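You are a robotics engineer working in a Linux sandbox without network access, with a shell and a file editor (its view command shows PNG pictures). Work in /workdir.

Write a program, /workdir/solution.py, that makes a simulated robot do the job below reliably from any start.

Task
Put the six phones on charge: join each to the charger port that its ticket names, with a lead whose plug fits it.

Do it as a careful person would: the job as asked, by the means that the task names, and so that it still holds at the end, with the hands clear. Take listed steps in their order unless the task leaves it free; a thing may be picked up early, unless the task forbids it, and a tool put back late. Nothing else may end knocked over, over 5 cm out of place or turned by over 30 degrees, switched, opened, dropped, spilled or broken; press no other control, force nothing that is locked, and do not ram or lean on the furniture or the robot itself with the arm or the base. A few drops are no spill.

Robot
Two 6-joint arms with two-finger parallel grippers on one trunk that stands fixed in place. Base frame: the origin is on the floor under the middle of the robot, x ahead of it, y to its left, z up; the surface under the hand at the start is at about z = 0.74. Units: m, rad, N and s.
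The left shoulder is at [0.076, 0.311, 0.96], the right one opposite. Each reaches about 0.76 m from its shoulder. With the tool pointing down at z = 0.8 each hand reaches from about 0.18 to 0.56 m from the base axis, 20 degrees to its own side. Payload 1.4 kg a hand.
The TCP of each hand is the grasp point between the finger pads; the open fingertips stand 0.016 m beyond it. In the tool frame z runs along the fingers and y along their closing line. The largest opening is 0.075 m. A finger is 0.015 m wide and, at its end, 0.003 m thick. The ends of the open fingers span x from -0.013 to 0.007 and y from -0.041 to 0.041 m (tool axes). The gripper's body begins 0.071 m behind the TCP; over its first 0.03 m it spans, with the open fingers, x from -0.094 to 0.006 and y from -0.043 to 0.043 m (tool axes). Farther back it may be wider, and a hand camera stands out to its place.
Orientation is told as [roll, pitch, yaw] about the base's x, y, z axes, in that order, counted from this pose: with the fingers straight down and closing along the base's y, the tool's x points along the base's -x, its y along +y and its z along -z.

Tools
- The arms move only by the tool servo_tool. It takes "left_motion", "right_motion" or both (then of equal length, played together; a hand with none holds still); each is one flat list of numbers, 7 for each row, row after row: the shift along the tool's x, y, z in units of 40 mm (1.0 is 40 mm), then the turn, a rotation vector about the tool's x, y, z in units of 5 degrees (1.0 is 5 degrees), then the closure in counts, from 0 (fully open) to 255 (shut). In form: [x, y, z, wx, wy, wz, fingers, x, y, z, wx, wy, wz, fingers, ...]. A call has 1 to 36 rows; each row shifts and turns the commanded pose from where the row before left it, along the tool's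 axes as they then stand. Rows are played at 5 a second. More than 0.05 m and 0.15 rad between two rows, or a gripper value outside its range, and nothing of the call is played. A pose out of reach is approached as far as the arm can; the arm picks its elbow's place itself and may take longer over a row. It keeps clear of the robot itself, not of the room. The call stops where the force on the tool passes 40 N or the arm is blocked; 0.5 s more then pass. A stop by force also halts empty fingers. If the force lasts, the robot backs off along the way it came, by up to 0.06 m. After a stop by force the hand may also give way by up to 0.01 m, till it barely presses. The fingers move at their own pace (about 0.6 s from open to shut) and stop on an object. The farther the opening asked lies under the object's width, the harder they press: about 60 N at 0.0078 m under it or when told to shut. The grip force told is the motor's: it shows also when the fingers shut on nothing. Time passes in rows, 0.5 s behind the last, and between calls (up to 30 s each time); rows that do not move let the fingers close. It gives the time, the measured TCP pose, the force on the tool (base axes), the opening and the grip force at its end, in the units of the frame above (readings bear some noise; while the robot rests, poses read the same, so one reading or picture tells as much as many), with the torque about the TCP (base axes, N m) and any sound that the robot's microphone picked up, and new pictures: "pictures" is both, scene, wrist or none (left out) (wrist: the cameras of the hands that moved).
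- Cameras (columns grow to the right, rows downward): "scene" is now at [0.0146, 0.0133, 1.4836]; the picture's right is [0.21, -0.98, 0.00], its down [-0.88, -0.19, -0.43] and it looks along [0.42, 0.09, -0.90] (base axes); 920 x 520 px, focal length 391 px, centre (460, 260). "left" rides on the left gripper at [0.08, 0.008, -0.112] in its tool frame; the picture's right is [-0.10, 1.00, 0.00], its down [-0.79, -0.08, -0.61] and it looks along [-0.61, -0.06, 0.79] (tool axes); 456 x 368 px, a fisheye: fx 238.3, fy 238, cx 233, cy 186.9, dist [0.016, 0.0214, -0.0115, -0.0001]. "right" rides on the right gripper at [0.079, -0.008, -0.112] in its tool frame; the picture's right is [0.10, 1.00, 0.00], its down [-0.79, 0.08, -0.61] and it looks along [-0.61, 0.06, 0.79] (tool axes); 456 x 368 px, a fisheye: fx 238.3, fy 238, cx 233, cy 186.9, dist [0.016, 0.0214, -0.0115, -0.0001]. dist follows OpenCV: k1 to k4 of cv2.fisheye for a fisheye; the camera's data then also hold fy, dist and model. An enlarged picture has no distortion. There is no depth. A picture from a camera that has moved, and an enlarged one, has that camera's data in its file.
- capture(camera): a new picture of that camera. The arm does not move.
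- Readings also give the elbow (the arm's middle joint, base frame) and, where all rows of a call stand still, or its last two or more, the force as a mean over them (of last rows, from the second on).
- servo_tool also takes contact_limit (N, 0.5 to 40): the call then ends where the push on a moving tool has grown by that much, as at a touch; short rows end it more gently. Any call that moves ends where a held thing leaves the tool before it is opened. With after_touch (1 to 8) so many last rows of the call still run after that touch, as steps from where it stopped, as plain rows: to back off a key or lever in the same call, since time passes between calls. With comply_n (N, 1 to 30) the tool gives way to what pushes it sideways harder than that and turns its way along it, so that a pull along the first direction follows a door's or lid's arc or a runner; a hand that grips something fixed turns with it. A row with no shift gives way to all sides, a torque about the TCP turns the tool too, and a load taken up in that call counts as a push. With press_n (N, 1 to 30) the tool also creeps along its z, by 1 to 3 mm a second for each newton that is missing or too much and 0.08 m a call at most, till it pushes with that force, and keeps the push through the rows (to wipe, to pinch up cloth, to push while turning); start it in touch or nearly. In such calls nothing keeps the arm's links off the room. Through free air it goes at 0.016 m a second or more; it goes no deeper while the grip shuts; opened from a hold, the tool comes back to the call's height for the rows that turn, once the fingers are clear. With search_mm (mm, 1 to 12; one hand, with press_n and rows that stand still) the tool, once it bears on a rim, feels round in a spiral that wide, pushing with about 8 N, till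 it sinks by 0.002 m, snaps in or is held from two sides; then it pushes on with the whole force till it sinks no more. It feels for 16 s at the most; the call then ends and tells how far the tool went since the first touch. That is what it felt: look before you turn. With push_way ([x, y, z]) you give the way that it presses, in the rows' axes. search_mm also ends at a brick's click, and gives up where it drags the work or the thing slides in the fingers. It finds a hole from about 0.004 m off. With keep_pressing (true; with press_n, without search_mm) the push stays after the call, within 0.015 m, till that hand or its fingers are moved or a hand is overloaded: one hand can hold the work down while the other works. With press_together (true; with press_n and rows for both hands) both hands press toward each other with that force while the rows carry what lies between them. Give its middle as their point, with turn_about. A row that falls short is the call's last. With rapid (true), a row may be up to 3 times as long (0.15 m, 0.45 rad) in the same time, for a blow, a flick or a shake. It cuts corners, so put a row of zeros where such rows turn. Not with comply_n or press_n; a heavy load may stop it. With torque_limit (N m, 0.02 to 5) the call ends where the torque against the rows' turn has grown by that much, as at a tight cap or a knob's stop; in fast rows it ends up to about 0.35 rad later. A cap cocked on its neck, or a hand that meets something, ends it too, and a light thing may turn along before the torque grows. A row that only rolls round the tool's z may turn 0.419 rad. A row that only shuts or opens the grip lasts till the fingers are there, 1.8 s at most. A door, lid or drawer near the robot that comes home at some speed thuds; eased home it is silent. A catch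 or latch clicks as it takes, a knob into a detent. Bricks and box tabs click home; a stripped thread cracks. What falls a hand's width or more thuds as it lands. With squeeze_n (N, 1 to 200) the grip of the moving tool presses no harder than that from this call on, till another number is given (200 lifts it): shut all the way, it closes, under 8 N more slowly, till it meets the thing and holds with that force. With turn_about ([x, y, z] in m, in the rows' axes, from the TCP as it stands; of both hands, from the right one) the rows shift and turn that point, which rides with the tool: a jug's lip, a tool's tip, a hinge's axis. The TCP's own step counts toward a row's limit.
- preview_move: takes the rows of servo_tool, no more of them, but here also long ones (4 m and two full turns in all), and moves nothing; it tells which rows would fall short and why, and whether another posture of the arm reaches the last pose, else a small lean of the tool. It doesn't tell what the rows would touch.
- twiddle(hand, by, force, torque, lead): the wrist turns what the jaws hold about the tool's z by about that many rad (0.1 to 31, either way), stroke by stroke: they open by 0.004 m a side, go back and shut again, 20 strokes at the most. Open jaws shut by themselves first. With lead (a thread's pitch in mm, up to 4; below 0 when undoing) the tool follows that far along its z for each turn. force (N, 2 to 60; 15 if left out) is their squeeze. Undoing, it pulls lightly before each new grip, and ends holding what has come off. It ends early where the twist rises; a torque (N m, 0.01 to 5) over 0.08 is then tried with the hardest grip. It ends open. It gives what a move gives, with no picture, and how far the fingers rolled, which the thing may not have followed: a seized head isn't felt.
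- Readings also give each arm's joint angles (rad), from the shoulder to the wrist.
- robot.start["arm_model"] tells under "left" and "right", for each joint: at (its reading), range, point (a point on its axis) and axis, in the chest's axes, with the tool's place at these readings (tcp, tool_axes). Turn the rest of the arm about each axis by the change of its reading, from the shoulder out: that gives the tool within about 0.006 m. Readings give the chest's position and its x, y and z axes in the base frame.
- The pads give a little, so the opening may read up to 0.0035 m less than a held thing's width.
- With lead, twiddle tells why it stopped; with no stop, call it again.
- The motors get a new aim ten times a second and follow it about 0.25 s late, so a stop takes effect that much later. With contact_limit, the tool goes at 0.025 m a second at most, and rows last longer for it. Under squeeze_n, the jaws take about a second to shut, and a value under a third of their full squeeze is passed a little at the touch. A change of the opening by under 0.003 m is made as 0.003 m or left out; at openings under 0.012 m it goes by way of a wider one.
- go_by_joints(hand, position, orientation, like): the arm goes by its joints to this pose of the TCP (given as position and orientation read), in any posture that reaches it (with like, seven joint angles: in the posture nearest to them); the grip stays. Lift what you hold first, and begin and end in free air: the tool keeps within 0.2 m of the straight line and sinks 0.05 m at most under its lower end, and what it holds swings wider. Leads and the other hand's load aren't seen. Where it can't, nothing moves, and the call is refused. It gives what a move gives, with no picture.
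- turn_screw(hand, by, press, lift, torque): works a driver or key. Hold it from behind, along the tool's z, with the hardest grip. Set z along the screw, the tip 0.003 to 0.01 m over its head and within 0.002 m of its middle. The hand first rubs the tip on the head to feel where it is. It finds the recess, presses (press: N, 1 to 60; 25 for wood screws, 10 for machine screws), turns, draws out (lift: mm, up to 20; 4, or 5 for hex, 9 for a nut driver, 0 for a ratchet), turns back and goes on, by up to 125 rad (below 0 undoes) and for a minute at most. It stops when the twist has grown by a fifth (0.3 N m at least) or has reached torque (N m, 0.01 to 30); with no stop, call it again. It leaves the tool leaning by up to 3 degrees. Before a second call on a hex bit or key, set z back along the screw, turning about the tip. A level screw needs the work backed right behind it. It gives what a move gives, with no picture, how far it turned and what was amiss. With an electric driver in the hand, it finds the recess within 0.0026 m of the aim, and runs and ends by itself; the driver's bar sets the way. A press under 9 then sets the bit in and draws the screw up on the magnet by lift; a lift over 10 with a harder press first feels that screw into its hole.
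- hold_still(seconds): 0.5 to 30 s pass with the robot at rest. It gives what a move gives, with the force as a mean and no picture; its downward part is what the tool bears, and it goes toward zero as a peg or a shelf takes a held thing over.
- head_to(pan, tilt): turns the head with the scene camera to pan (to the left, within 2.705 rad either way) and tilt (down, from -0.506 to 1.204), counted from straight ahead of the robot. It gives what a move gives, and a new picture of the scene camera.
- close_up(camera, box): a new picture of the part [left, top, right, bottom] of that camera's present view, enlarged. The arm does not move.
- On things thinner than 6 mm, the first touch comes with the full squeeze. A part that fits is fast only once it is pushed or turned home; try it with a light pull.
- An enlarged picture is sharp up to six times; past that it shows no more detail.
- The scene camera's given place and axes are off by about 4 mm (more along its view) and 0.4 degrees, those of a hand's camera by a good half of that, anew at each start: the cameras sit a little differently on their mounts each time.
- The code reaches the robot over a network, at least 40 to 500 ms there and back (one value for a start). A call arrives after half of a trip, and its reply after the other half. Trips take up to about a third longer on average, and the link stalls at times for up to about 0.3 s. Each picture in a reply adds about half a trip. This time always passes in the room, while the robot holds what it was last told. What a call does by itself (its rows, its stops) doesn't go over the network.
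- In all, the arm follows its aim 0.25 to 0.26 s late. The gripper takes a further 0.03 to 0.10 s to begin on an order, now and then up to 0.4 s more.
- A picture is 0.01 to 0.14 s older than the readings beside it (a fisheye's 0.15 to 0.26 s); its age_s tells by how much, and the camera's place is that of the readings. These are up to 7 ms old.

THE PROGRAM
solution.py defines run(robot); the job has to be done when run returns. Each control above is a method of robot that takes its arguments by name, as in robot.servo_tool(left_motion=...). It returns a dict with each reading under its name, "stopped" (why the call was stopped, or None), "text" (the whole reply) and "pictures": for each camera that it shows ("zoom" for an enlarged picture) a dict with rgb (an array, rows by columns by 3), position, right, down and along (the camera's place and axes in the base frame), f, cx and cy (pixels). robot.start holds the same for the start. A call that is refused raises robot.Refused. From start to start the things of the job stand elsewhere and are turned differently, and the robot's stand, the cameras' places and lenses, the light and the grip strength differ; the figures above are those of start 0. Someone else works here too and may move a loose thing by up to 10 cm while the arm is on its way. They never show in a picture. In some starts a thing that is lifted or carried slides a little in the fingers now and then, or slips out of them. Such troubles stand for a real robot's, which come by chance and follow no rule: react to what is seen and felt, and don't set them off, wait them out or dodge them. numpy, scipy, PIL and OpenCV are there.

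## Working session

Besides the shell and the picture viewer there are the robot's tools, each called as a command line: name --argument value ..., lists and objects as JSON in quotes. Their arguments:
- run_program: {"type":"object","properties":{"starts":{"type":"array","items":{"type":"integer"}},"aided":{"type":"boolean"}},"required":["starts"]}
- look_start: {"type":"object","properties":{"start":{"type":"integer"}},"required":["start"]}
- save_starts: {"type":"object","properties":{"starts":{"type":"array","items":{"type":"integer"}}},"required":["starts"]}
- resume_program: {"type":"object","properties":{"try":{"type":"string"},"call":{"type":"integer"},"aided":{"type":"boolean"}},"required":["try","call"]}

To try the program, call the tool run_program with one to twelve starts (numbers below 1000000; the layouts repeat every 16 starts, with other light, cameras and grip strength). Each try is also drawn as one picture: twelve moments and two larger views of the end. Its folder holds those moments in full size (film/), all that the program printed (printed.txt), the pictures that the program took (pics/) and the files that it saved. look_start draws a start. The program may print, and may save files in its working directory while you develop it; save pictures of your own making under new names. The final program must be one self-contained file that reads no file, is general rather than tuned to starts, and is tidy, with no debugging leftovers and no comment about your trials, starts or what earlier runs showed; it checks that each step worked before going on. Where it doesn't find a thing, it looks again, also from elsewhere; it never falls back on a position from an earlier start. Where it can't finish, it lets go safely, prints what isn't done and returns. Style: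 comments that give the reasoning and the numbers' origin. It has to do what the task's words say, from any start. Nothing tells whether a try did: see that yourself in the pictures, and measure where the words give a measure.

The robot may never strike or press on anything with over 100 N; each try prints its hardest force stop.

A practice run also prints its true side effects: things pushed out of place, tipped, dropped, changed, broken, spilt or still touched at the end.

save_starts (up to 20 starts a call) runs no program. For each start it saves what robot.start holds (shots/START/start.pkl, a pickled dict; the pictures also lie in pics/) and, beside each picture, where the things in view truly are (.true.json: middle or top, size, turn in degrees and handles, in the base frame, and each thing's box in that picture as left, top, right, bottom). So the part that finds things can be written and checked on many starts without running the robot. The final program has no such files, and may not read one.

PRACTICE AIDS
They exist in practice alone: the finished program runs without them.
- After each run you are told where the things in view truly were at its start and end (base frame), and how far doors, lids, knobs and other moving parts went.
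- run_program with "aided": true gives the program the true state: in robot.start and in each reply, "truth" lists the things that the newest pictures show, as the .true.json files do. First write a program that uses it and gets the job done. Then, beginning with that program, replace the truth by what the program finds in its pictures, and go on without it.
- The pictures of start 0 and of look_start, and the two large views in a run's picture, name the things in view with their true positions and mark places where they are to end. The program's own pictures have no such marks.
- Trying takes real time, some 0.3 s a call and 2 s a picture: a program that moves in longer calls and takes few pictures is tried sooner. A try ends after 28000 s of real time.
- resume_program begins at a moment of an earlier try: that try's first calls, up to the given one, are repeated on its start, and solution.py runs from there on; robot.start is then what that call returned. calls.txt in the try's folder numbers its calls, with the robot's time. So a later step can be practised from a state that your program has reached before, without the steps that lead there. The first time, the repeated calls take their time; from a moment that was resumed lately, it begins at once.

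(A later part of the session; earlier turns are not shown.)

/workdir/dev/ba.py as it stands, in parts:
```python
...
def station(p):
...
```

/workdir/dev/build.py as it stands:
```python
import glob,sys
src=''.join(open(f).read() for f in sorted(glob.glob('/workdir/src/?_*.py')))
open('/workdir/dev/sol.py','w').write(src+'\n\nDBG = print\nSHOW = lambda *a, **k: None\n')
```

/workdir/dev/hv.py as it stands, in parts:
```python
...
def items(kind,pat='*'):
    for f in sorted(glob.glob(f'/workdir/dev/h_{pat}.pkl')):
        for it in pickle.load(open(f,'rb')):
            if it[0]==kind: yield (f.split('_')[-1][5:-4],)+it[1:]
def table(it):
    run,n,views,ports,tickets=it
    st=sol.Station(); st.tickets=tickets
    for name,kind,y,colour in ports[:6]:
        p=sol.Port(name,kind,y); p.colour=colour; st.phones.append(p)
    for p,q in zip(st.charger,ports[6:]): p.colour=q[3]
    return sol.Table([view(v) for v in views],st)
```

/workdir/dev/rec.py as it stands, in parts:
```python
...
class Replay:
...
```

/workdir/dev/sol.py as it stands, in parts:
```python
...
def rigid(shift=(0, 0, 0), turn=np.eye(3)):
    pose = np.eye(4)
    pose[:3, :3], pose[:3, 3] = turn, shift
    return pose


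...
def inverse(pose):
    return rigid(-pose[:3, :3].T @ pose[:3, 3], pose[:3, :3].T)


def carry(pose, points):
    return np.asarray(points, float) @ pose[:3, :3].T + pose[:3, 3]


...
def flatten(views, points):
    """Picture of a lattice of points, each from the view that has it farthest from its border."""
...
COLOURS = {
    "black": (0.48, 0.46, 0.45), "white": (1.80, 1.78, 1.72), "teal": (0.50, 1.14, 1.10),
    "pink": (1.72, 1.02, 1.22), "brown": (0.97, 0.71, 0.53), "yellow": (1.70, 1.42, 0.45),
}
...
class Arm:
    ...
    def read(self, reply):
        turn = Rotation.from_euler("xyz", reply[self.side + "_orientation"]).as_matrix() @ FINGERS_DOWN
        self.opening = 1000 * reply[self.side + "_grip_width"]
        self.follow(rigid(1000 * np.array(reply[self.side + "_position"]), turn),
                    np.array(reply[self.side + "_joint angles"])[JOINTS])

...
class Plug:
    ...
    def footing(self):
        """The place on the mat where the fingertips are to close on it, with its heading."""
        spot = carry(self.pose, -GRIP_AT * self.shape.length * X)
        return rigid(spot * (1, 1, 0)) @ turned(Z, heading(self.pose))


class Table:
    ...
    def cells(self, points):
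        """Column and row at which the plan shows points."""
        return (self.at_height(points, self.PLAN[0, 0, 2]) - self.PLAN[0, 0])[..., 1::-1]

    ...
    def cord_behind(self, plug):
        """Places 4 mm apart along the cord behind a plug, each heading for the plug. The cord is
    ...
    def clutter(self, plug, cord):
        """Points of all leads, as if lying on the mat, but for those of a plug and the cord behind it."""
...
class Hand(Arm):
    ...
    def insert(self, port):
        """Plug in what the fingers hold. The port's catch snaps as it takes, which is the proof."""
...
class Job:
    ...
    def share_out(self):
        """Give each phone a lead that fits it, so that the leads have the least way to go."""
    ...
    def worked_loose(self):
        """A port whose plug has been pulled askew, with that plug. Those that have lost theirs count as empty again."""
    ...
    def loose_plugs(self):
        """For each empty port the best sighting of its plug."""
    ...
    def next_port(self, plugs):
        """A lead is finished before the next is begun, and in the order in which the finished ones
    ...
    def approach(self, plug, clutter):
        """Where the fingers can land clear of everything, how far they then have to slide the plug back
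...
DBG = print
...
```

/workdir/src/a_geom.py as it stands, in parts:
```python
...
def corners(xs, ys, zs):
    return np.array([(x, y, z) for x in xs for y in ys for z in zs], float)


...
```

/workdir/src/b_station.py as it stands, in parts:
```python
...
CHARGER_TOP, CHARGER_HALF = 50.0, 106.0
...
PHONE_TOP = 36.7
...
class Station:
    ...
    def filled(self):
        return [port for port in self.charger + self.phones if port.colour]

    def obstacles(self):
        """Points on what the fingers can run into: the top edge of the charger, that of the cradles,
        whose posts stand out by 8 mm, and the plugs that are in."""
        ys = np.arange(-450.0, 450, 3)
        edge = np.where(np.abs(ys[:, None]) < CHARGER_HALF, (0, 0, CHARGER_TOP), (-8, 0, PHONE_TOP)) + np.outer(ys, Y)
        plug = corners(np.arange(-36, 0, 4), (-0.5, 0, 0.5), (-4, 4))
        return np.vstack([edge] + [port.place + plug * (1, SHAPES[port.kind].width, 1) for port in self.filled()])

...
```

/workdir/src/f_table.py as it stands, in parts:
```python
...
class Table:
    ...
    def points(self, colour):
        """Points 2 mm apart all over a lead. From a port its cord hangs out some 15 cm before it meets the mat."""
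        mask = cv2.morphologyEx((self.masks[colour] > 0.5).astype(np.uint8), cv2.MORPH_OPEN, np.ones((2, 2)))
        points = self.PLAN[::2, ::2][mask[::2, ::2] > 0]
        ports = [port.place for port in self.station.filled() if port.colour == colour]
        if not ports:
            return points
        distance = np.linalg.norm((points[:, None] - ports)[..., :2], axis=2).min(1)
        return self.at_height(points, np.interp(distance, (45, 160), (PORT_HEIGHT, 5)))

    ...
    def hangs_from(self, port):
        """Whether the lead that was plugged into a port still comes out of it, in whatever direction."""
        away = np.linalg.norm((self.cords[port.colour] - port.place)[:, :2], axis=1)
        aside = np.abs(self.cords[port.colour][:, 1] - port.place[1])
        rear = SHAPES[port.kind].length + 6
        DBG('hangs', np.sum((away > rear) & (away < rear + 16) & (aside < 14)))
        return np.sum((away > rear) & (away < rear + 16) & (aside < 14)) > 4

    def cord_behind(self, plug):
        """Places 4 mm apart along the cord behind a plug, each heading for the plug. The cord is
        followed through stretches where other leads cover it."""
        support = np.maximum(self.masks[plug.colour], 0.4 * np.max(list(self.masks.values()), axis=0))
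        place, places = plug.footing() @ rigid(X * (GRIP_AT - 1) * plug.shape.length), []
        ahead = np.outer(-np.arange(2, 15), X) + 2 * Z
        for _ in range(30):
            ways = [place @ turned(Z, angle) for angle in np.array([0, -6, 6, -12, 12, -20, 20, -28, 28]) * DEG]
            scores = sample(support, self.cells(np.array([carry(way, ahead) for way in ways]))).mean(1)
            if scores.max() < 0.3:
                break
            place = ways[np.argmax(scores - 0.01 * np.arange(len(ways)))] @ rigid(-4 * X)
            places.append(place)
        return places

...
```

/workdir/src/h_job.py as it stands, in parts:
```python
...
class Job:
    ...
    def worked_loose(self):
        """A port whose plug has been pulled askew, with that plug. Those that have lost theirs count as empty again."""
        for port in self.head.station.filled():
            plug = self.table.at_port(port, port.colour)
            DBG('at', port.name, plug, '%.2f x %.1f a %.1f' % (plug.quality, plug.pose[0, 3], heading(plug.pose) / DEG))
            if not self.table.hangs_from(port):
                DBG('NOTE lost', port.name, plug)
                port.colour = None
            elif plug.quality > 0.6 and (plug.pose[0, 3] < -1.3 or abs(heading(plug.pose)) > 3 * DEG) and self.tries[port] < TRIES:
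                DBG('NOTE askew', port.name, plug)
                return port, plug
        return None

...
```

```bash
cd /workdir && cat > dev/t20.py <<'EOF'
import sys,time; sys.path.insert(0,'dev')
import sol,hv,rec; from sol import *
np.set_printoptions(precision=1,suppress=True,linewidth=200)
R=rec.Replay('runs/025_start3')
ims=[]; log=[]
sol.DBG=lambda *a: log.append(a)
T_=[2,4,6,1,5,3]; C=['teal','black','pink','white','yellow','brown']
for it in hv.items('table'):
    T=hv.table(it); J=Job(R); st=J.head.station=T.station; J.table=T
    for h in J.hands: h.foot=inverse(rigid((540,22,740)))
    J.head.jobs=[(p,st.charger[k-1]) for p,k in zip(st.phones,T_)]
    if it[1]==37:
        J.look=lambda s:None; log.clear(); print(it[0],J.share_out(),*[f"\n   {a}" for a in log])
    J.leads=dict(zip(C,J.head.jobs))
    log.clear(); t=time.time(); l=J.worked_loose()
    hs=[a[1] for a in log if a[0]=='hangs']
    plugs=J.loose_plugs(); port=J.next_port(plugs); t=time.time()-t
    s=''
    im=(flatten(T.views,T.PLAN)/T.mat*100).clip(0,255).astype(np.uint8)
    for q,plug in plugs.items():
        cord=T.cord_behind(plug); cl=T.clutter(plug,cord); a=J.approach(plug,cl)
        if a[0] or a[1] or a[2]<7: s+=' %s/%s:%d,%d,%d'%(plug.colour[:3],plug.kind[0],*a)
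        for c in cord: cv2.circle(im,tuple(T.cells(c[:3,3]+2*Z).astype(int).tolist()),1,(0,255,0),-1)
        f=plug.footing()@rigid(a[0]*X); w=(plug.shape.width+14)/2
        cv2.polylines(im,[T.cells(carry(f,[(0,-w-3,2),(5,-w-3,2),(5,w+3,2),(0,w+3,2)])).astype(np.int32)],True,(255,0,0),1)
    print(it[0],it[1],'%.0fs'%t,'hang',min(hs,default=-1),[a[0][5:]+a[1] for a in log if a[0].startswith('NOTE')],'next',plugs[port],s)
    if (it[0],it[1]) in [('0',259),('0',467),('2',262),('2',441),('3',316),('3',646),('1',300),('2',556)]: ims.append(im[150:,100:-100][::-1,::-1])
cv2.imwrite('v/a.png',np.vstack([np.hstack(ims[k:k+2]) for k in range(0,len(ims),2)])[...,::-1])
EOF
python3 dev/t20.py | cut -c1-200
```

```text
0 9 2s hang -1 [] next brown wide plug  tea/w:36,0,7 tea/s:30,0,7 bla/p:0,13,7 pin/w:-3,28,5 yel/w:-33,54,7 bro/w:27,0,7 bro/p:-33,57,7
0 True 
   ('black', {'wide': [1.21, 0.86, 0.77, 0.72], 'small': [1.33, 0.99, 0.79, 0.67], 'pin': [1.41, 1.14, 1.11, 0.91]}) 
   ('white', {'wide': [1.49, 0.88], 'small': [1.49, 1.07], 'pin': [0.96, 0.88, 0.84, 0.73]}) 
   ('teal', {'wide': [1.48, 0.9], 'small': [1.49, 0.83, 0.55], 'pin': [0.83, 0.72, 0.7, 0.65]}) 
   ('pink', {'wide': [1.49, 0.82], 'small': [1.5, 0.88, 0.58], 'pin': [0.79, 0.78, 0.69, 0.69]}) 
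   ('brown', {'wide': [1.47, 0.71, 0.55], 'small': [0.91, 0.82, 0.66], 'pin': [1.47, 0.82, 0.67]}) 
   ('yellow', {'wide': [1.5, 0.9], 'small': [1.5, 0.95], 'pin': [1.04, 0.82, 0.8, 0.68]}) 
   ({'black': 'phone 2 from the left', 'white': 'phone 4 from the left', 'teal': 'phone 1 from the left', 'pink': 'phone 3 from the left', 'brown': 'phone 6 from the left', 'yellow': 'phone 5 from the
0 37 2s hang -1 [] next brown wide plug  tea/w:36,0,7 tea/s:30,0,7 bla/p:0,13,7 pin/w:-3,28,5 yel/w:-27,50,7 yel/s:-3,21,6 bro/w:27,0,7 bro/p:-33,57,7
0 74 2s hang 19 [] next yellow wide plug  tea/w:36,0,7 tea/s:30,0,7 bla/p:0,13,7 pin/w:-3,28,5 yel/w:-36,56,7 bro/w:27,0,7 bro/p:-33,57,7
0 111 2s hang 14 [] next brown wide plug  tea/w:36,0,7 tea/s:30,0,7 bla/p:0,13,7 pin/w:-33,55,7 yel/w:-33,54,7 bro/w:36,0,7
0 148 2s hang 14 [] next brown wide plug  tea/w:36,0,7 tea/s:30,0,7 bla/p:0,13,7 pin/w:33,0,7 whi/s:3,0,7 yel/w:-30,51,7 bro/w:36,0,7
0 185 2s hang 14 [] next brown wide plug  tea/w:36,0,7 tea/s:-36,52,7 bla/p:0,13,7 pin/w:3,17,7 yel/w:-30,51,7 bro/w:36,0,7
0 222 2s hang 14 [] next pink wide plug  tea/w:36,0,7 tea/s:-33,48,7 bla/p:0,13,7 pin/w:36,0,7 yel/w:0,33,-22 bro/w:-36,57,7
0 259 1s hang 14 [] next pink wide plug  tea/w:42,0,2 tea/s:-3,0,2 bla/p:0,11,7 pin/w:0,0,-17 yel/w:0,33,-22 bro/w:-36,57,7
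0 296 1s hang 14 [] next pink wide plug  tea/w:3,29,-1 bla/p:0,13,7 pin/w:0,0,-18 yel/w:0,33,-22 bro/w:36,0,7
0 333 1s hang 14 ['askewphone 4 from the left'] next pink wide plug  tea/w:3,29,-1 bla/p:0,13,7 pin/w:0,0,-18 bro/w:3,32,-2
0 353 1s hang 14 ['askewcharger port 1'] next pink wide plug  tea/w:3,29,-1 bla/p:0,13,7 pin/w:0,19,-19 bro/w:0,34,-2
0 373 1s hang 14 ['askewcharger port 1'] next pink wide plug  tea/w:3,29,-1 bla/p:0,10,7 pin/w:0,0,-19 bro/w:0,35,-2
0 430 0s hang 14 ['askewcharger port 1'] next pink wide plug  tea/w:12,16,0 pin/w:0,0,-19 bro/w:0,35,-2
0 467 0s hang 14 ['askewcharger port 1'] next pink wide plug  pin/w:0,35,-26 bro/w:0,35,-2
1 9 2s hang -1 [] next teal small plug  tea/w:30,0,3 tea/s:-33,49,7 pin/w:12,13,4 pin/s:18,0,7 whi/w:0,13,7 whi/s:21,0,7 yel/w:21,0,6 yel/s:18,0,7 bro/w:-33,54,7 bro/p:-33,58,7
1 True 
   ('black', {'wide': [1.46, 0.83, 0.54, 0.5], 'small': [1.14, 0.86, 0.66, 0.53], 'pin': [1.47, 0.78, 0.77, 0.74]}) 
   ('white', {'wide': [1.48, 0.79], 'small': [1.48, 1.02], 'pin': [0.94, 0.87, 0.72]}) 
   ('teal', {'wide': [1.48, 0.89], 'small': [1.49, 0.89, 0.56], 'pin': [0.87, 0.78, 0.72, 0.67]}) 
   ('pink', {'wide': [1.5, 1.5, 0.89], 'small': [1.5, 1.49, 0.95], 'pin': [1.0, 1.0, 0.65, 0.6]}) 
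   ('brown', {'wide': [1.48, 0.75], 'small': [0.94, 0.82], 'pin': [1.5, 0.8, 0.67]}) 
   ('yellow', {'wide': [1.5, 0.86], 'small': [1.49, 0.79, 0.67], 'pin': [0.85, 0.78, 0.77, 0.68]}) 
   ({'black': 'phone 2 from the left', 'white': 'phone 4 from the left', 'teal': 'phone 1 from the left', 'pink': 'phone 3 from the left', 'brown': 'phone 6 from the left', 'yellow': 'phone 5 from the
1 37 2s hang -1 [] next teal small plug  tea/w:30,0,3 tea/s:-30,45,7 pin/w:-30,55,4 pin/s:3,0,7 whi/s:0,0,6 yel/w:21,0,6 yel/s:18,0,7 bro/w:-33,54,7 bro/p:-33,58,7
1 57 2s hang -1 [] next teal small plug  tea/w:30,0,3 tea/s:-33,49,7 pin/w:0,13,7 pin/s:9,0,7 whi/s:0,0,6 yel/w:21,0,6 yel/s:18,0,7 bro/w:-33,54,7 bro/p:-33,58,7
1 94 2s hang 15 [] next yellow small plug  tea/w:30,0,3 tea/s:-33,49,7 pin/w:-3,29,4 pin/s:3,0,7 whi/w:0,13,7 whi/s:-24,40,7 yel/s:21,0,7 bro/w:-33,54,7 bro/p:36,0,7
1 131 2s hang 15 [] next white small plug  tea/w:30,0,3 tea/s:-33,49,7 pin/w:12,13,2 pin/s:-27,44,7 yel/s:21,0,7 bro/w:-33,54,7 bro/p:-33,57,7
1 151 2s hang 15 [] next white small plug  tea/w:30,0,3 tea/s:-42,64,3 pin/w:6,13,7 pin/s:-33,48,7 whi/s:0,19,5 yel/s:15,0,7 bro/w:-30,50,7 bro/p:36,0,7
1 188 2s hang 14 [] next white small plug  tea/w:30,0,3 tea/s:-30,47,7 pin/w:6,13,7 pin/s:-30,46,7 whi/s:0,0,5 bro/w:-33,55,7 bro/p:36,0,7
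1 223 2s hang 14 [] next white small plug  tea/w:30,0,3 tea/s:-36,51,7 pin/w:0,20,7 pin/s:-30,46,7 whi/s:-12,28,7 bro/w:-33,55,7 bro/p:36,0,7
1 243 2s hang 14 [] next white small plug  tea/w:27,0,3 tea/s:-6,27,1 pin/w:0,20,7 pin/s:-30,45,7 whi/s:0,19,5 bro/w:-33,53,7 bro/p:36,0,7
1 280 2s hang 14 [] next black wide plug  tea/w:30,0,3 tea/s:-6,27,1 pin/w:0,16,7 pin/s:-33,48,7 bro/w:-33,53,7 bro/p:-30,57,5
1 300 2s hang 14 [] next black wide plug  tea/w:30,0,3 tea/s:-39,60,2 pin/w:30,0,7 pin/s:-30,44,7 bro/w:-33,53,7 bro/p:-30,55,5
2 9 3s hang -1 [] next pink wide plug  tea/s:0,0,6 pin/w:12,0,7 pin/s:3,0,7 yel/w:42,0,4 bro/w:39,0,7 bro/p:36,0,7
2 True 
   ('black', {'wide': [1.36, 0.85, 0.76, 0.54], 'small': [1.09, 0.8, 0.67, 0.56], 'pin': [1.35, 0.84, 0.81, 0.79]}) 
   ('white', {'wide': [1.48, 0.83], 'small': [1.48, 0.91], 'pin': [0.96, 0.83, 0.71]}) 
   ('teal', {'wide': [1.49, 0.85], 'small': [1.49, 0.83], 'pin': [0.9, 0.79, 0.67]}) 
   ('pink', {'wide': [1.5, 0.88, 0.51, 0.24], 'small': [1.5, 1.5, 1.03, 0.61], 'pin': [0.89, 0.89, 0.89, 0.74]}) 
   ('brown', {'wide': [1.49, 0.77], 'small': [0.88, 0.87], 'pin': [1.5, 0.82, 0.67]}) 
   ('yellow', {'wide': [1.49, 0.75], 'small': [1.49, 0.86], 'pin': [0.86, 0.83, 0.76, 0.66]}) 
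   ({'black': 'phone 2 from the left', 'white': 'phone 4 from the left', 'teal': 'phone 1 from the left', 'pink': 'phone 3 from the left', 'brown': 'phone 6 from the left', 'yellow': 'phone 5 from the
2 37 2s hang -1 [] next pink wide plug  tea/w:21,0,7 bla/p:0,11,7 yel/w:42,0,4 yel/s:15,0,7 bro/w:39,0,7 bro/p:36,0,7
2 94 2s hang 14 [] next teal wide plug  tea/w:36,0,7 bla/w:33,0,7 pin/w:6,0,7 pin/s:3,0,7 yel/w:42,0,4 yel/s:12,0,7 bro/w:36,0,6 bro/p:36,0,7
2 131 2s hang 14 [] next pink wide plug  tea/w:36,0,7 bla/w:33,0,7 pin/w:36,0,7 yel/w:42,0,4 bro/w:36,0,6 bro/p:36,0,7
2 168 2s hang 14 [] next white small plug  tea/w:36,0,7 bla/w:33,0,7 pin/w:0,33,-1 yel/w:42,0,4 bro/w:39,0,7 bro/p:36,0,7
2 205 2s hang 14 [] next pink wide plug  tea/w:36,0,7 bla/w:33,0,7 pin/w:12,20,-1 yel/w:42,0,4 bro/w:39,0,6 bro/p:36,0,7
2 225 2s hang 14 [] next pink wide plug  tea/w:36,0,7 bla/w:33,0,7 pin/w:15,17,-1 yel/w:42,0,4 bro/w:36,0,7 bro/p:36,0,7
2 262 2s hang 14 [] next pink wide plug  tea/w:36,0,7 bla/w:33,0,7 pin/w:12,17,0 yel/w:18,0,7 yel/s:-3,31,-2 bro/w:39,0,7
2 270 2s hang 14 [] next pink wide plug  tea/w:36,0,7 bla/w:33,0,7 pin/w:12,17,0 yel/w:18,0,7 yel/s:-3,31,-2 bro/w:39,0,7
2 307 2s hang 13 [] next pink wide plug  tea/w:36,0,7 bla/w:33,0,7 pin/w:12,17,0 yel/s:21,0,7 bro/w:0,31,-10
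2 327 2s hang 13 [] next pink wide plug  tea/w:36,0,7 bla/w:33,0,7 pin/w:12,17,0 yel/s:21,0,7 bro/w:0,34,-11
2 364 2s hang 13 [] next pink wide plug  bla/w:0,21,7 bla/p:-3,25,7 pin/w:12,17,0 yel/s:18,0,7 bro/w:0,32,-11
2 401 2s hang 13 [] next pink wide plug  bla/w:0,20,7 bla/p:-3,25,7 pin/w:15,17,-1 bro/w:0,33,-14
2 421 2s hang 13 [] next pink wide plug  bla/w:0,20,7 bla/p:-3,25,7 pin/w:12,17,0 bro/w:0,33,-16
2 441 2s hang 13 [] next pink wide plug  bla/w:0,20,7 bla/p:-3,25,7 pin/w:15,15,0 bro/w:0,22,-16
2 478 1s hang 0 ['lostphone 1 from the left'] next teal small plug  tea/s:15,0,6 pin/w:-6,35,1 bro/w:0,22,-16
2 556 1s hang 0 ['lostphone 1 from the left'] next teal small plug  tea/s:24,0,6 pin/w:-3,30,1 bro/w:0,22,-16
3 9 3s hang -1 [] next white wide plug  tea/w:36,0,7 tea/s:30,0,7 bla/p:0,12,7 pin/w:15,0,7 pin/s:3,0,7 whi/w:0,24,5 yel/w:-36,58,7 yel/s:33,0,7 bro/w:33,0,7 bro/p:18,0,6
3 True 
   ('black', {'wide': [1.45, 0.78, 0.65, 0.26], 'small': [1.38, 0.73, 0.69, 0.41], 'pin': [1.46, 0.87, 0.8, 0.79]}) 
   ('white', {'wide': [1.47, 0.85], 'small': [1.48, 0.89], 'pin': [0.99, 0.88, 0.74]}) 
   ('teal', {'wide': [1.5, 0.92], 'small': [1.5, 0.91, 0.55], 'pin': [0.87, 0.78, 0.73, 0.65]}) 
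   ('pink', {'wide': [1.5, 0.76], 'small': [1.5, 0.98], 'pin': [0.89, 0.81, 0.77, 0.57]}) 
   ('brown', {'wide': [1.49, 0.64, 0.53], 'small': [1.0, 0.76], 'pin': [1.48, 0.79, 0.67]}) 
   ('yellow', {'wide': [1.49, 1.23], 'small': [1.48, 0.85, 0.6, 0.56], 'pin': [0.73, 0.7, 0.69, 0.59]}) 
   ({'black': 'phone 2 from the left', 'white': 'phone 4 from the left', 'teal': 'phone 1 from the left', 'pink': 'phone 3 from the left', 'brown': 'phone 6 from the left', 'yellow': 'phone 5 from the
3 37 2s hang -1 [] next white wide plug  tea/w:36,0,7 tea/s:30,0,7 bla/p:0,12,7 pin/w:15,0,7 pin/s:3,0,7 whi/w:0,24,5 yel/w:3,14,7 yel/s:33,0,7 bro/w:33,0,7 bro/p:18,0,7
3 74 2s hang 11 [] next white wide plug  tea/w:36,0,7 tea/s:30,0,7 bla/p:0,12,7 pin/w:15,0,7 pin/s:6,0,7 whi/w:-33,55,7 yel/w:3,14,7 yel/s:33,0,7 bro/w:-3,37,-2 bro/p:-18,41,7
3 111 2s hang 9 [] next pink small plug  tea/w:36,0,7 tea/s:30,0,7 bla/p:0,12,7 pin/s:3,11,7 whi/w:-36,58,7 yel/w:3,14,7 yel/s:33,0,7 bro/w:-24,50,1 bro/p:18,0,6
3 148 2s hang 9 [] next pink small plug  tea/w:36,0,7 tea/s:30,0,7 bla/p:0,12,7 pin/s:6,12,5 whi/w:18,0,7 yel/w:3,14,7 yel/s:33,0,7 bro/w:-6,32,2
3 185 2s hang 9 [] next pink small plug  tea/w:36,0,7 tea/s:30,0,7 bla/p:0,12,7 pin/s:0,28,-2 yel/w:3,15,7 yel/s:33,0,7 bro/w:0,35,-2
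3 222 2s hang 9 [] next pink small plug  tea/w:30,0,7 tea/s:27,0,7 pin/s:0,28,-2 yel/w:3,15,7 yel/s:33,0,7 bro/w:0,35,-2
3 259 1s hang 9 [] next yellow small plug  tea/w:30,0,7 tea/s:30,0,7 pin/s:0,29,-2 yel/s:15,0,6 bro/w:0,34,-2
3 296 1s hang 8 [] next brown wide plug  tea/w:30,0,7 tea/s:30,0,7 pin/s:0,29,-2 bro/w:0,33,-2
3 316 1s hang 9 [] next brown wide plug  tea/w:30,0,7 tea/s:27,0,7 pin/s:42,0,4 bro/w:3,31,-2
3 353 1s hang 8 [] next brown wide plug  pin/s:21,0,0 bro/w:3,30,-1
3 410 1s hang 9 [] next brown wide plug  pin/s:42,0,1 bro/w:3,31,-2
3 467 1s hang 9 [] next brown wide plug  pin/s:42,0,1 bro/w:3,31,-2
3 569 1s hang 10 [] next brown wide plug  pin/s:3,25,-2 bro/w:-30,51,3
3 589 1s hang 11 [] next brown wide plug  pin/s:0,28,-2 bro/w:24,6,0
3 646 0s hang 11 [] next brown wide plug  bro/w:0,35,-2
```

View /workdir/v/a.png

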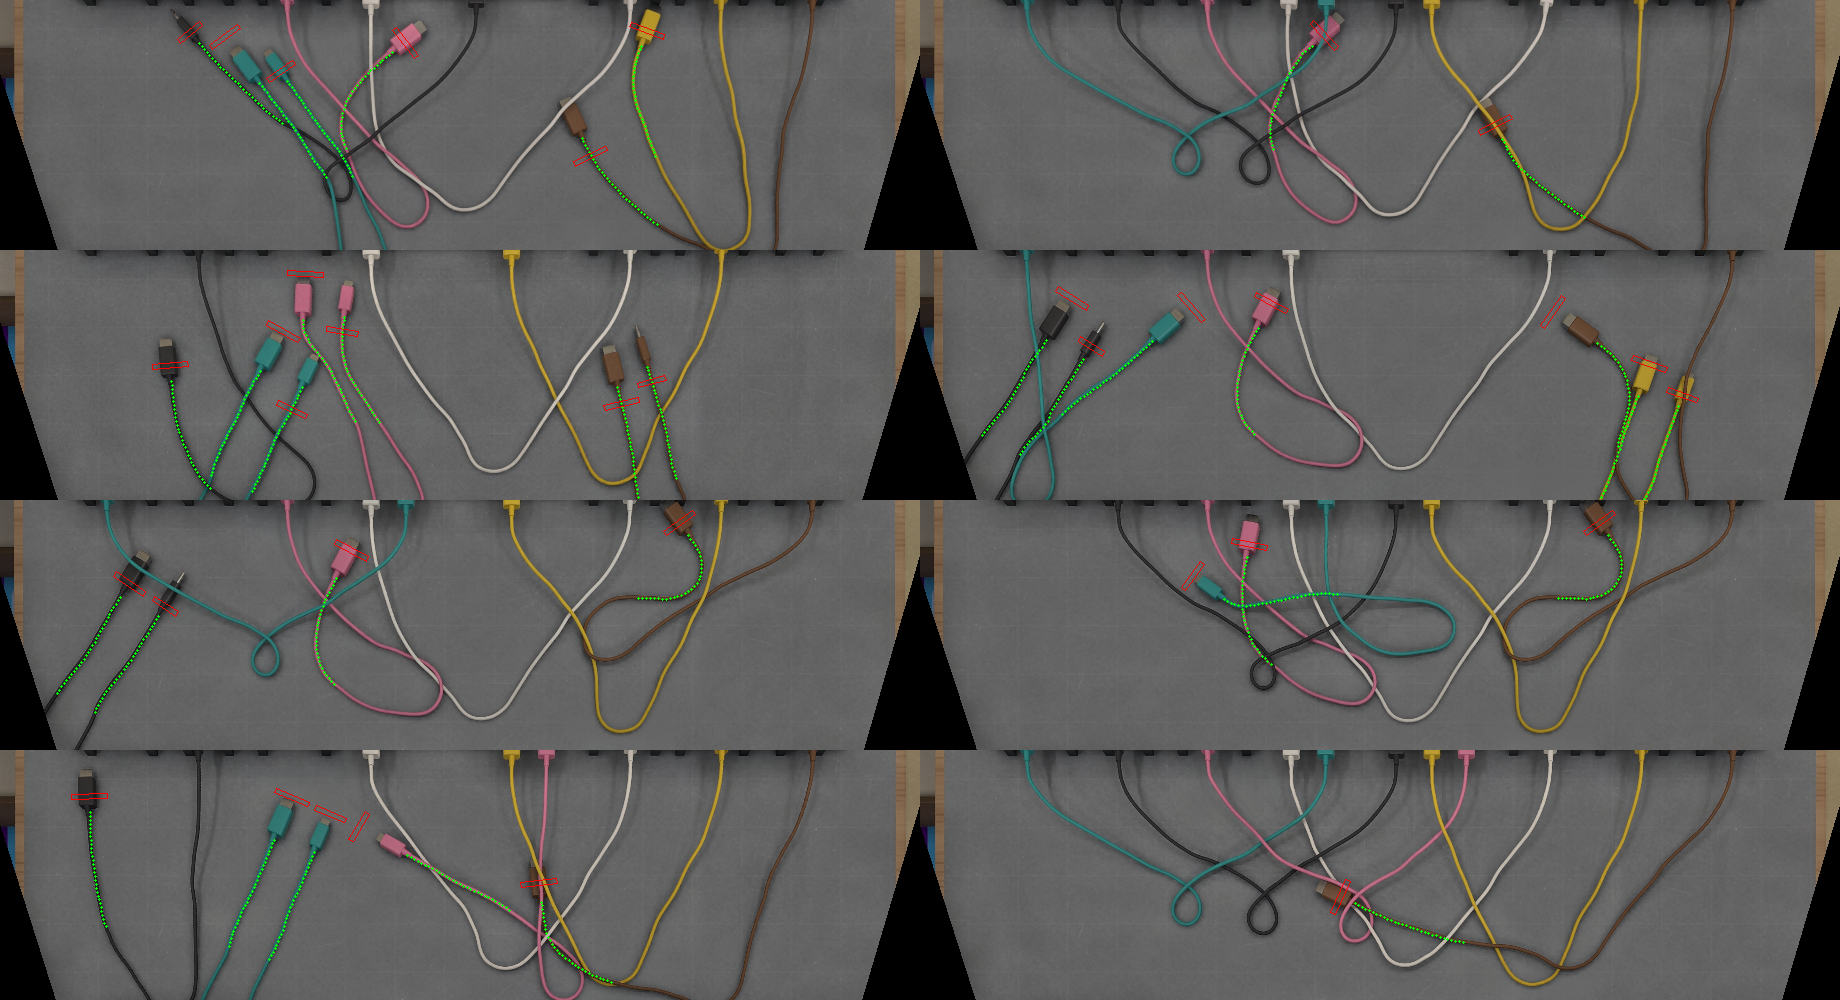

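```bash
cd /workdir && cat > dev/t21.py <<'EOF'
import sys,time; sys.path.insert(0,'dev')
import sol,hv,rec; from sol import *
ims=[]
for it in hv.items('table'):
    if (it[0],it[1]) not in [('0',259),('1',300),('2',262),('3',316)]: continue
    T=hv.table(it)
    im=(flatten(T.views,T.PLAN)/T.mat*100).clip(0,255).astype(np.uint8)
    m=np.zeros_like(im)
    for c in COLOURS: m[T.masks[c]>.5]=(np.array(COLOURS[c])*140 if c!='black' else (255,0,0))
    r=(slice(270,400),slice(560,900) if it[0] in'03' else slice(200,540))
    ims.append(cv2.resize(np.hstack([im[r][::-1,::-1],m[r][::-1,::-1]]),None,fx=2,fy=2,interpolation=cv2.INTER_NEAREST))
cv2.imwrite('v/a.png',np.vstack(ims)[...,::-1])
EOF
python3 dev/t21.py
```

```text
(no output)
```

View /workdir/v/a.png

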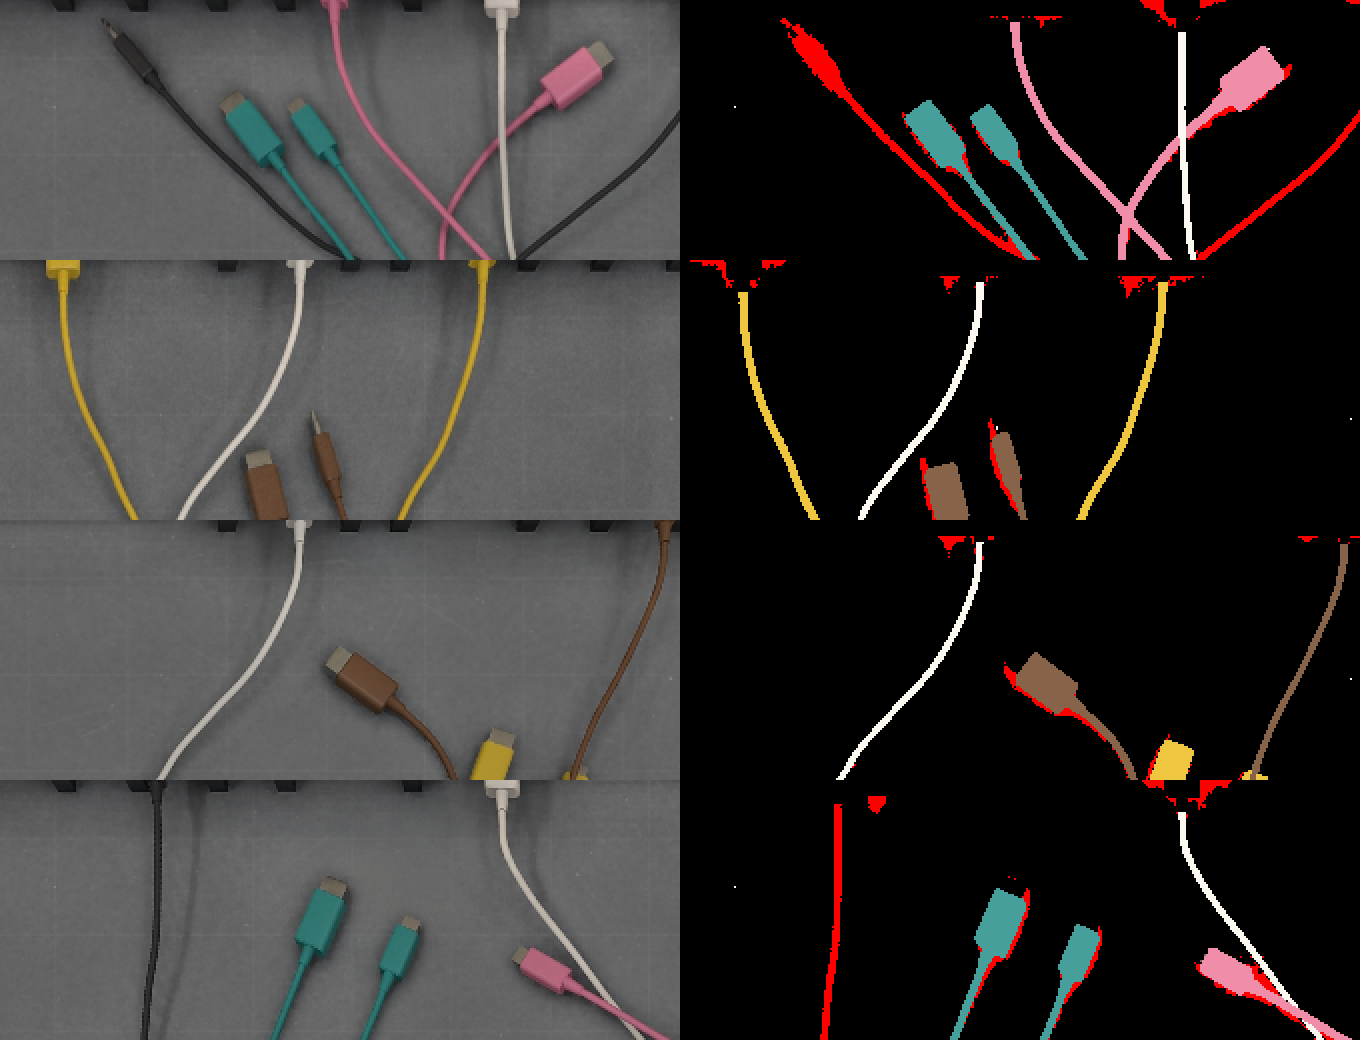

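```bash
cd /workdir && python3 - <<'EOF'
p='/workdir/src/f_table.py'; s=open(p).read()
old=s[s.index('        mask = cv2.morphologyEx((self.masks[colour] > 0.5)'):s.index('        ports = [port.place for port in self.station.filled() if port.colour == colour]')]
new='''        mask = self.masks[colour] > 0.5
        if colour == "black":  # so are the shadows at the foot of the station and of the other leads
            others = np.max([self.masks[other] for other in COLOURS if other != colour], axis=0) > 0.5
            mask &= ~ndimage.binary_dilation(others, np.ones((9, 9))) & (self.PLAN[..., 0] < -24)
        labels, _ = ndimage.label(ndimage.binary_opening(mask, np.ones((2, 2))))
        mask = (labels > 0) & (np.bincount(labels.ravel())[labels] > 30)
        points = self.PLAN[::2, ::2][mask[::2, ::2]]
'''
s=s.replace(old,new)
old=s[s.index('        away = np.linalg.norm((self.cords[port.colour]'):s.index('    def cord_behind')]
new='''        behind, aside, _ = (port.place - self.cords[port.colour]).T
        DBG('hangs', np.sum((behind < 60) & (np.abs(aside) < 5 + 0.3 * behind)))
        return np.sum((behind < 60) & (np.abs(aside) < 5 + 0.3 * behind)) > 6

'''
s=s.replace(old,new)
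open(p,'w').write(s)
p='/workdir/src/h_job.py'; s=open(p).read()
s=s.replace('''            if not self.table.hangs_from(port):
''','''            # A black plug hardly shows before a dark cradle, so that only its cord tells.
            if not self.table.hangs_from(port) or plug.quality < 0.3 and port.colour != "black":
''')
open(p,'w').write(s)
EOF
python3 dev/build.py; sed -i "s/    if it\[1\]==37:/    if it[1]==-37:/" dev/t20.py; python3 dev/t20.py | cut -c1-200 | awk 'NR%2==0'
```

```text
0 37 2s hang -1 [] next brown wide plug 
0 111 2s hang 28 [] next brown wide plug 
0 185 2s hang 24 [] next brown wide plug  pin/w:3,0,7
0 259 2s hang 16 [] next pink wide plug  tea/w:42,0,2 tea/s:-6,0,3 pin/w:0,0,-17 yel/w:0,0,-22 bro/w:-6,22,7
0 333 1s hang 17 ['askewphone 4 from the left'] next pink wide plug  tea/w:3,0,7 pin/w:0,0,-18 bro/w:0,34,-2
0 373 1s hang 20 ['askewcharger port 1'] next pink wide plug  tea/w:3,0,7 pin/w:0,0,-19 bro/w:0,35,-2
0 467 0s hang 14 ['askewcharger port 1'] next pink wide plug  pin/w:0,33,-26 bro/w:0,35,-2
1 37 2s hang -1 [] next teal small plug  tea/s:-3,9,7 pin/w:0,9,7
1 94 2s hang 28 [] next yellow small plug  tea/s:-3,10,6
1 151 2s hang 19 [] next white small plug  tea/s:-6,10,7
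1 223 2s hang 17 [] next white small plug  tea/s:-6,11,7
1 280 2s hang 18 [] next black wide plug  tea/s:-6,11,7 bro/w:0,8,7
2 9 2s hang -1 [] next pink wide plug  yel/w:42,0,4
2 94 3s hang 31 [] next teal wide plug  bla/w:36,0,7 yel/w:42,0,2
2 168 2s hang 14 [] next white small plug  bla/w:36,0,7 pin/w:0,6,7 yel/w:42,0,2
2 225 2s hang 17 [] next pink wide plug  bla/w:36,0,7 yel/w:42,0,2
2 270 2s hang 17 [] next pink wide plug  bla/w:36,0,7 yel/w:18,0,7 yel/s:3,25,-2
2 327 2s hang 15 [] next pink wide plug  bla/w:36,0,7 bro/w:0,0,-11
2 401 2s hang 17 [] next pink wide plug  bla/w:0,20,7 bla/p:-3,25,7 bro/w:0,0,-14
2 441 2s hang 17 [] next pink wide plug  bla/w:0,20,7 bla/p:-3,25,7 bro/w:0,0,-16
2 556 1s hang 0 ['lostphone 1 from the left'] next teal small plug  tea/s:15,0,5 bro/w:0,0,-16
3 37 2s hang -1 [] next white wide plug 
3 111 2s hang 25 [] next pink small plug  bro/w:-18,0,2 bro/p:21,0,6
3 185 2s hang 18 [] next pink small plug  pin/s:0,28,-2 bro/w:3,0,-1
3 259 1s hang 19 [] next yellow small plug  pin/s:0,29,-2 bro/w:0,34,-2
3 316 1s hang 19 [] next brown wide plug  pin/s:42,0,5 bro/w:3,31,-2
3 410 1s hang 20 [] next brown wide plug  pin/s:42,0,2 bro/w:3,31,-2
3 569 1s hang 18 [] next brown wide plug  pin/s:-30,46,0 bro/w:-33,20,3
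3 646 0s hang 15 [] next brown wide plug  bro/w:0,34,-2
```

```bash
cd /workdir && python3 - <<'EOF'
p='/workdir/src/b_station.py'; s=open(p).read()
old=s[s.index('        """Points on what the fingers can run into'):s.index('        plug = corners(np.arange(-36')]
new='''        """Points on what the fingers can run into: the top edge of the charger and the phones, the
        cradles' posts, which stand out by 8 mm on either side of a phone's port, and the plugs that are in."""
        ys = np.arange(-450.0, 450, 2)
        aside = np.abs(ys[:, None] - [port.place[1] for port in self.phones]).min(1)
        edge = np.c_[-8 * ((aside > 17) & (aside < 32)), ys, np.where(np.abs(ys) < CHARGER_HALF, CHARGER_TOP, PHONE_TOP)]
'''
s=s.replace(old,new)
open(p,'w').write(s)
EOF
python3 dev/build.py
```

```text
(no output)
```

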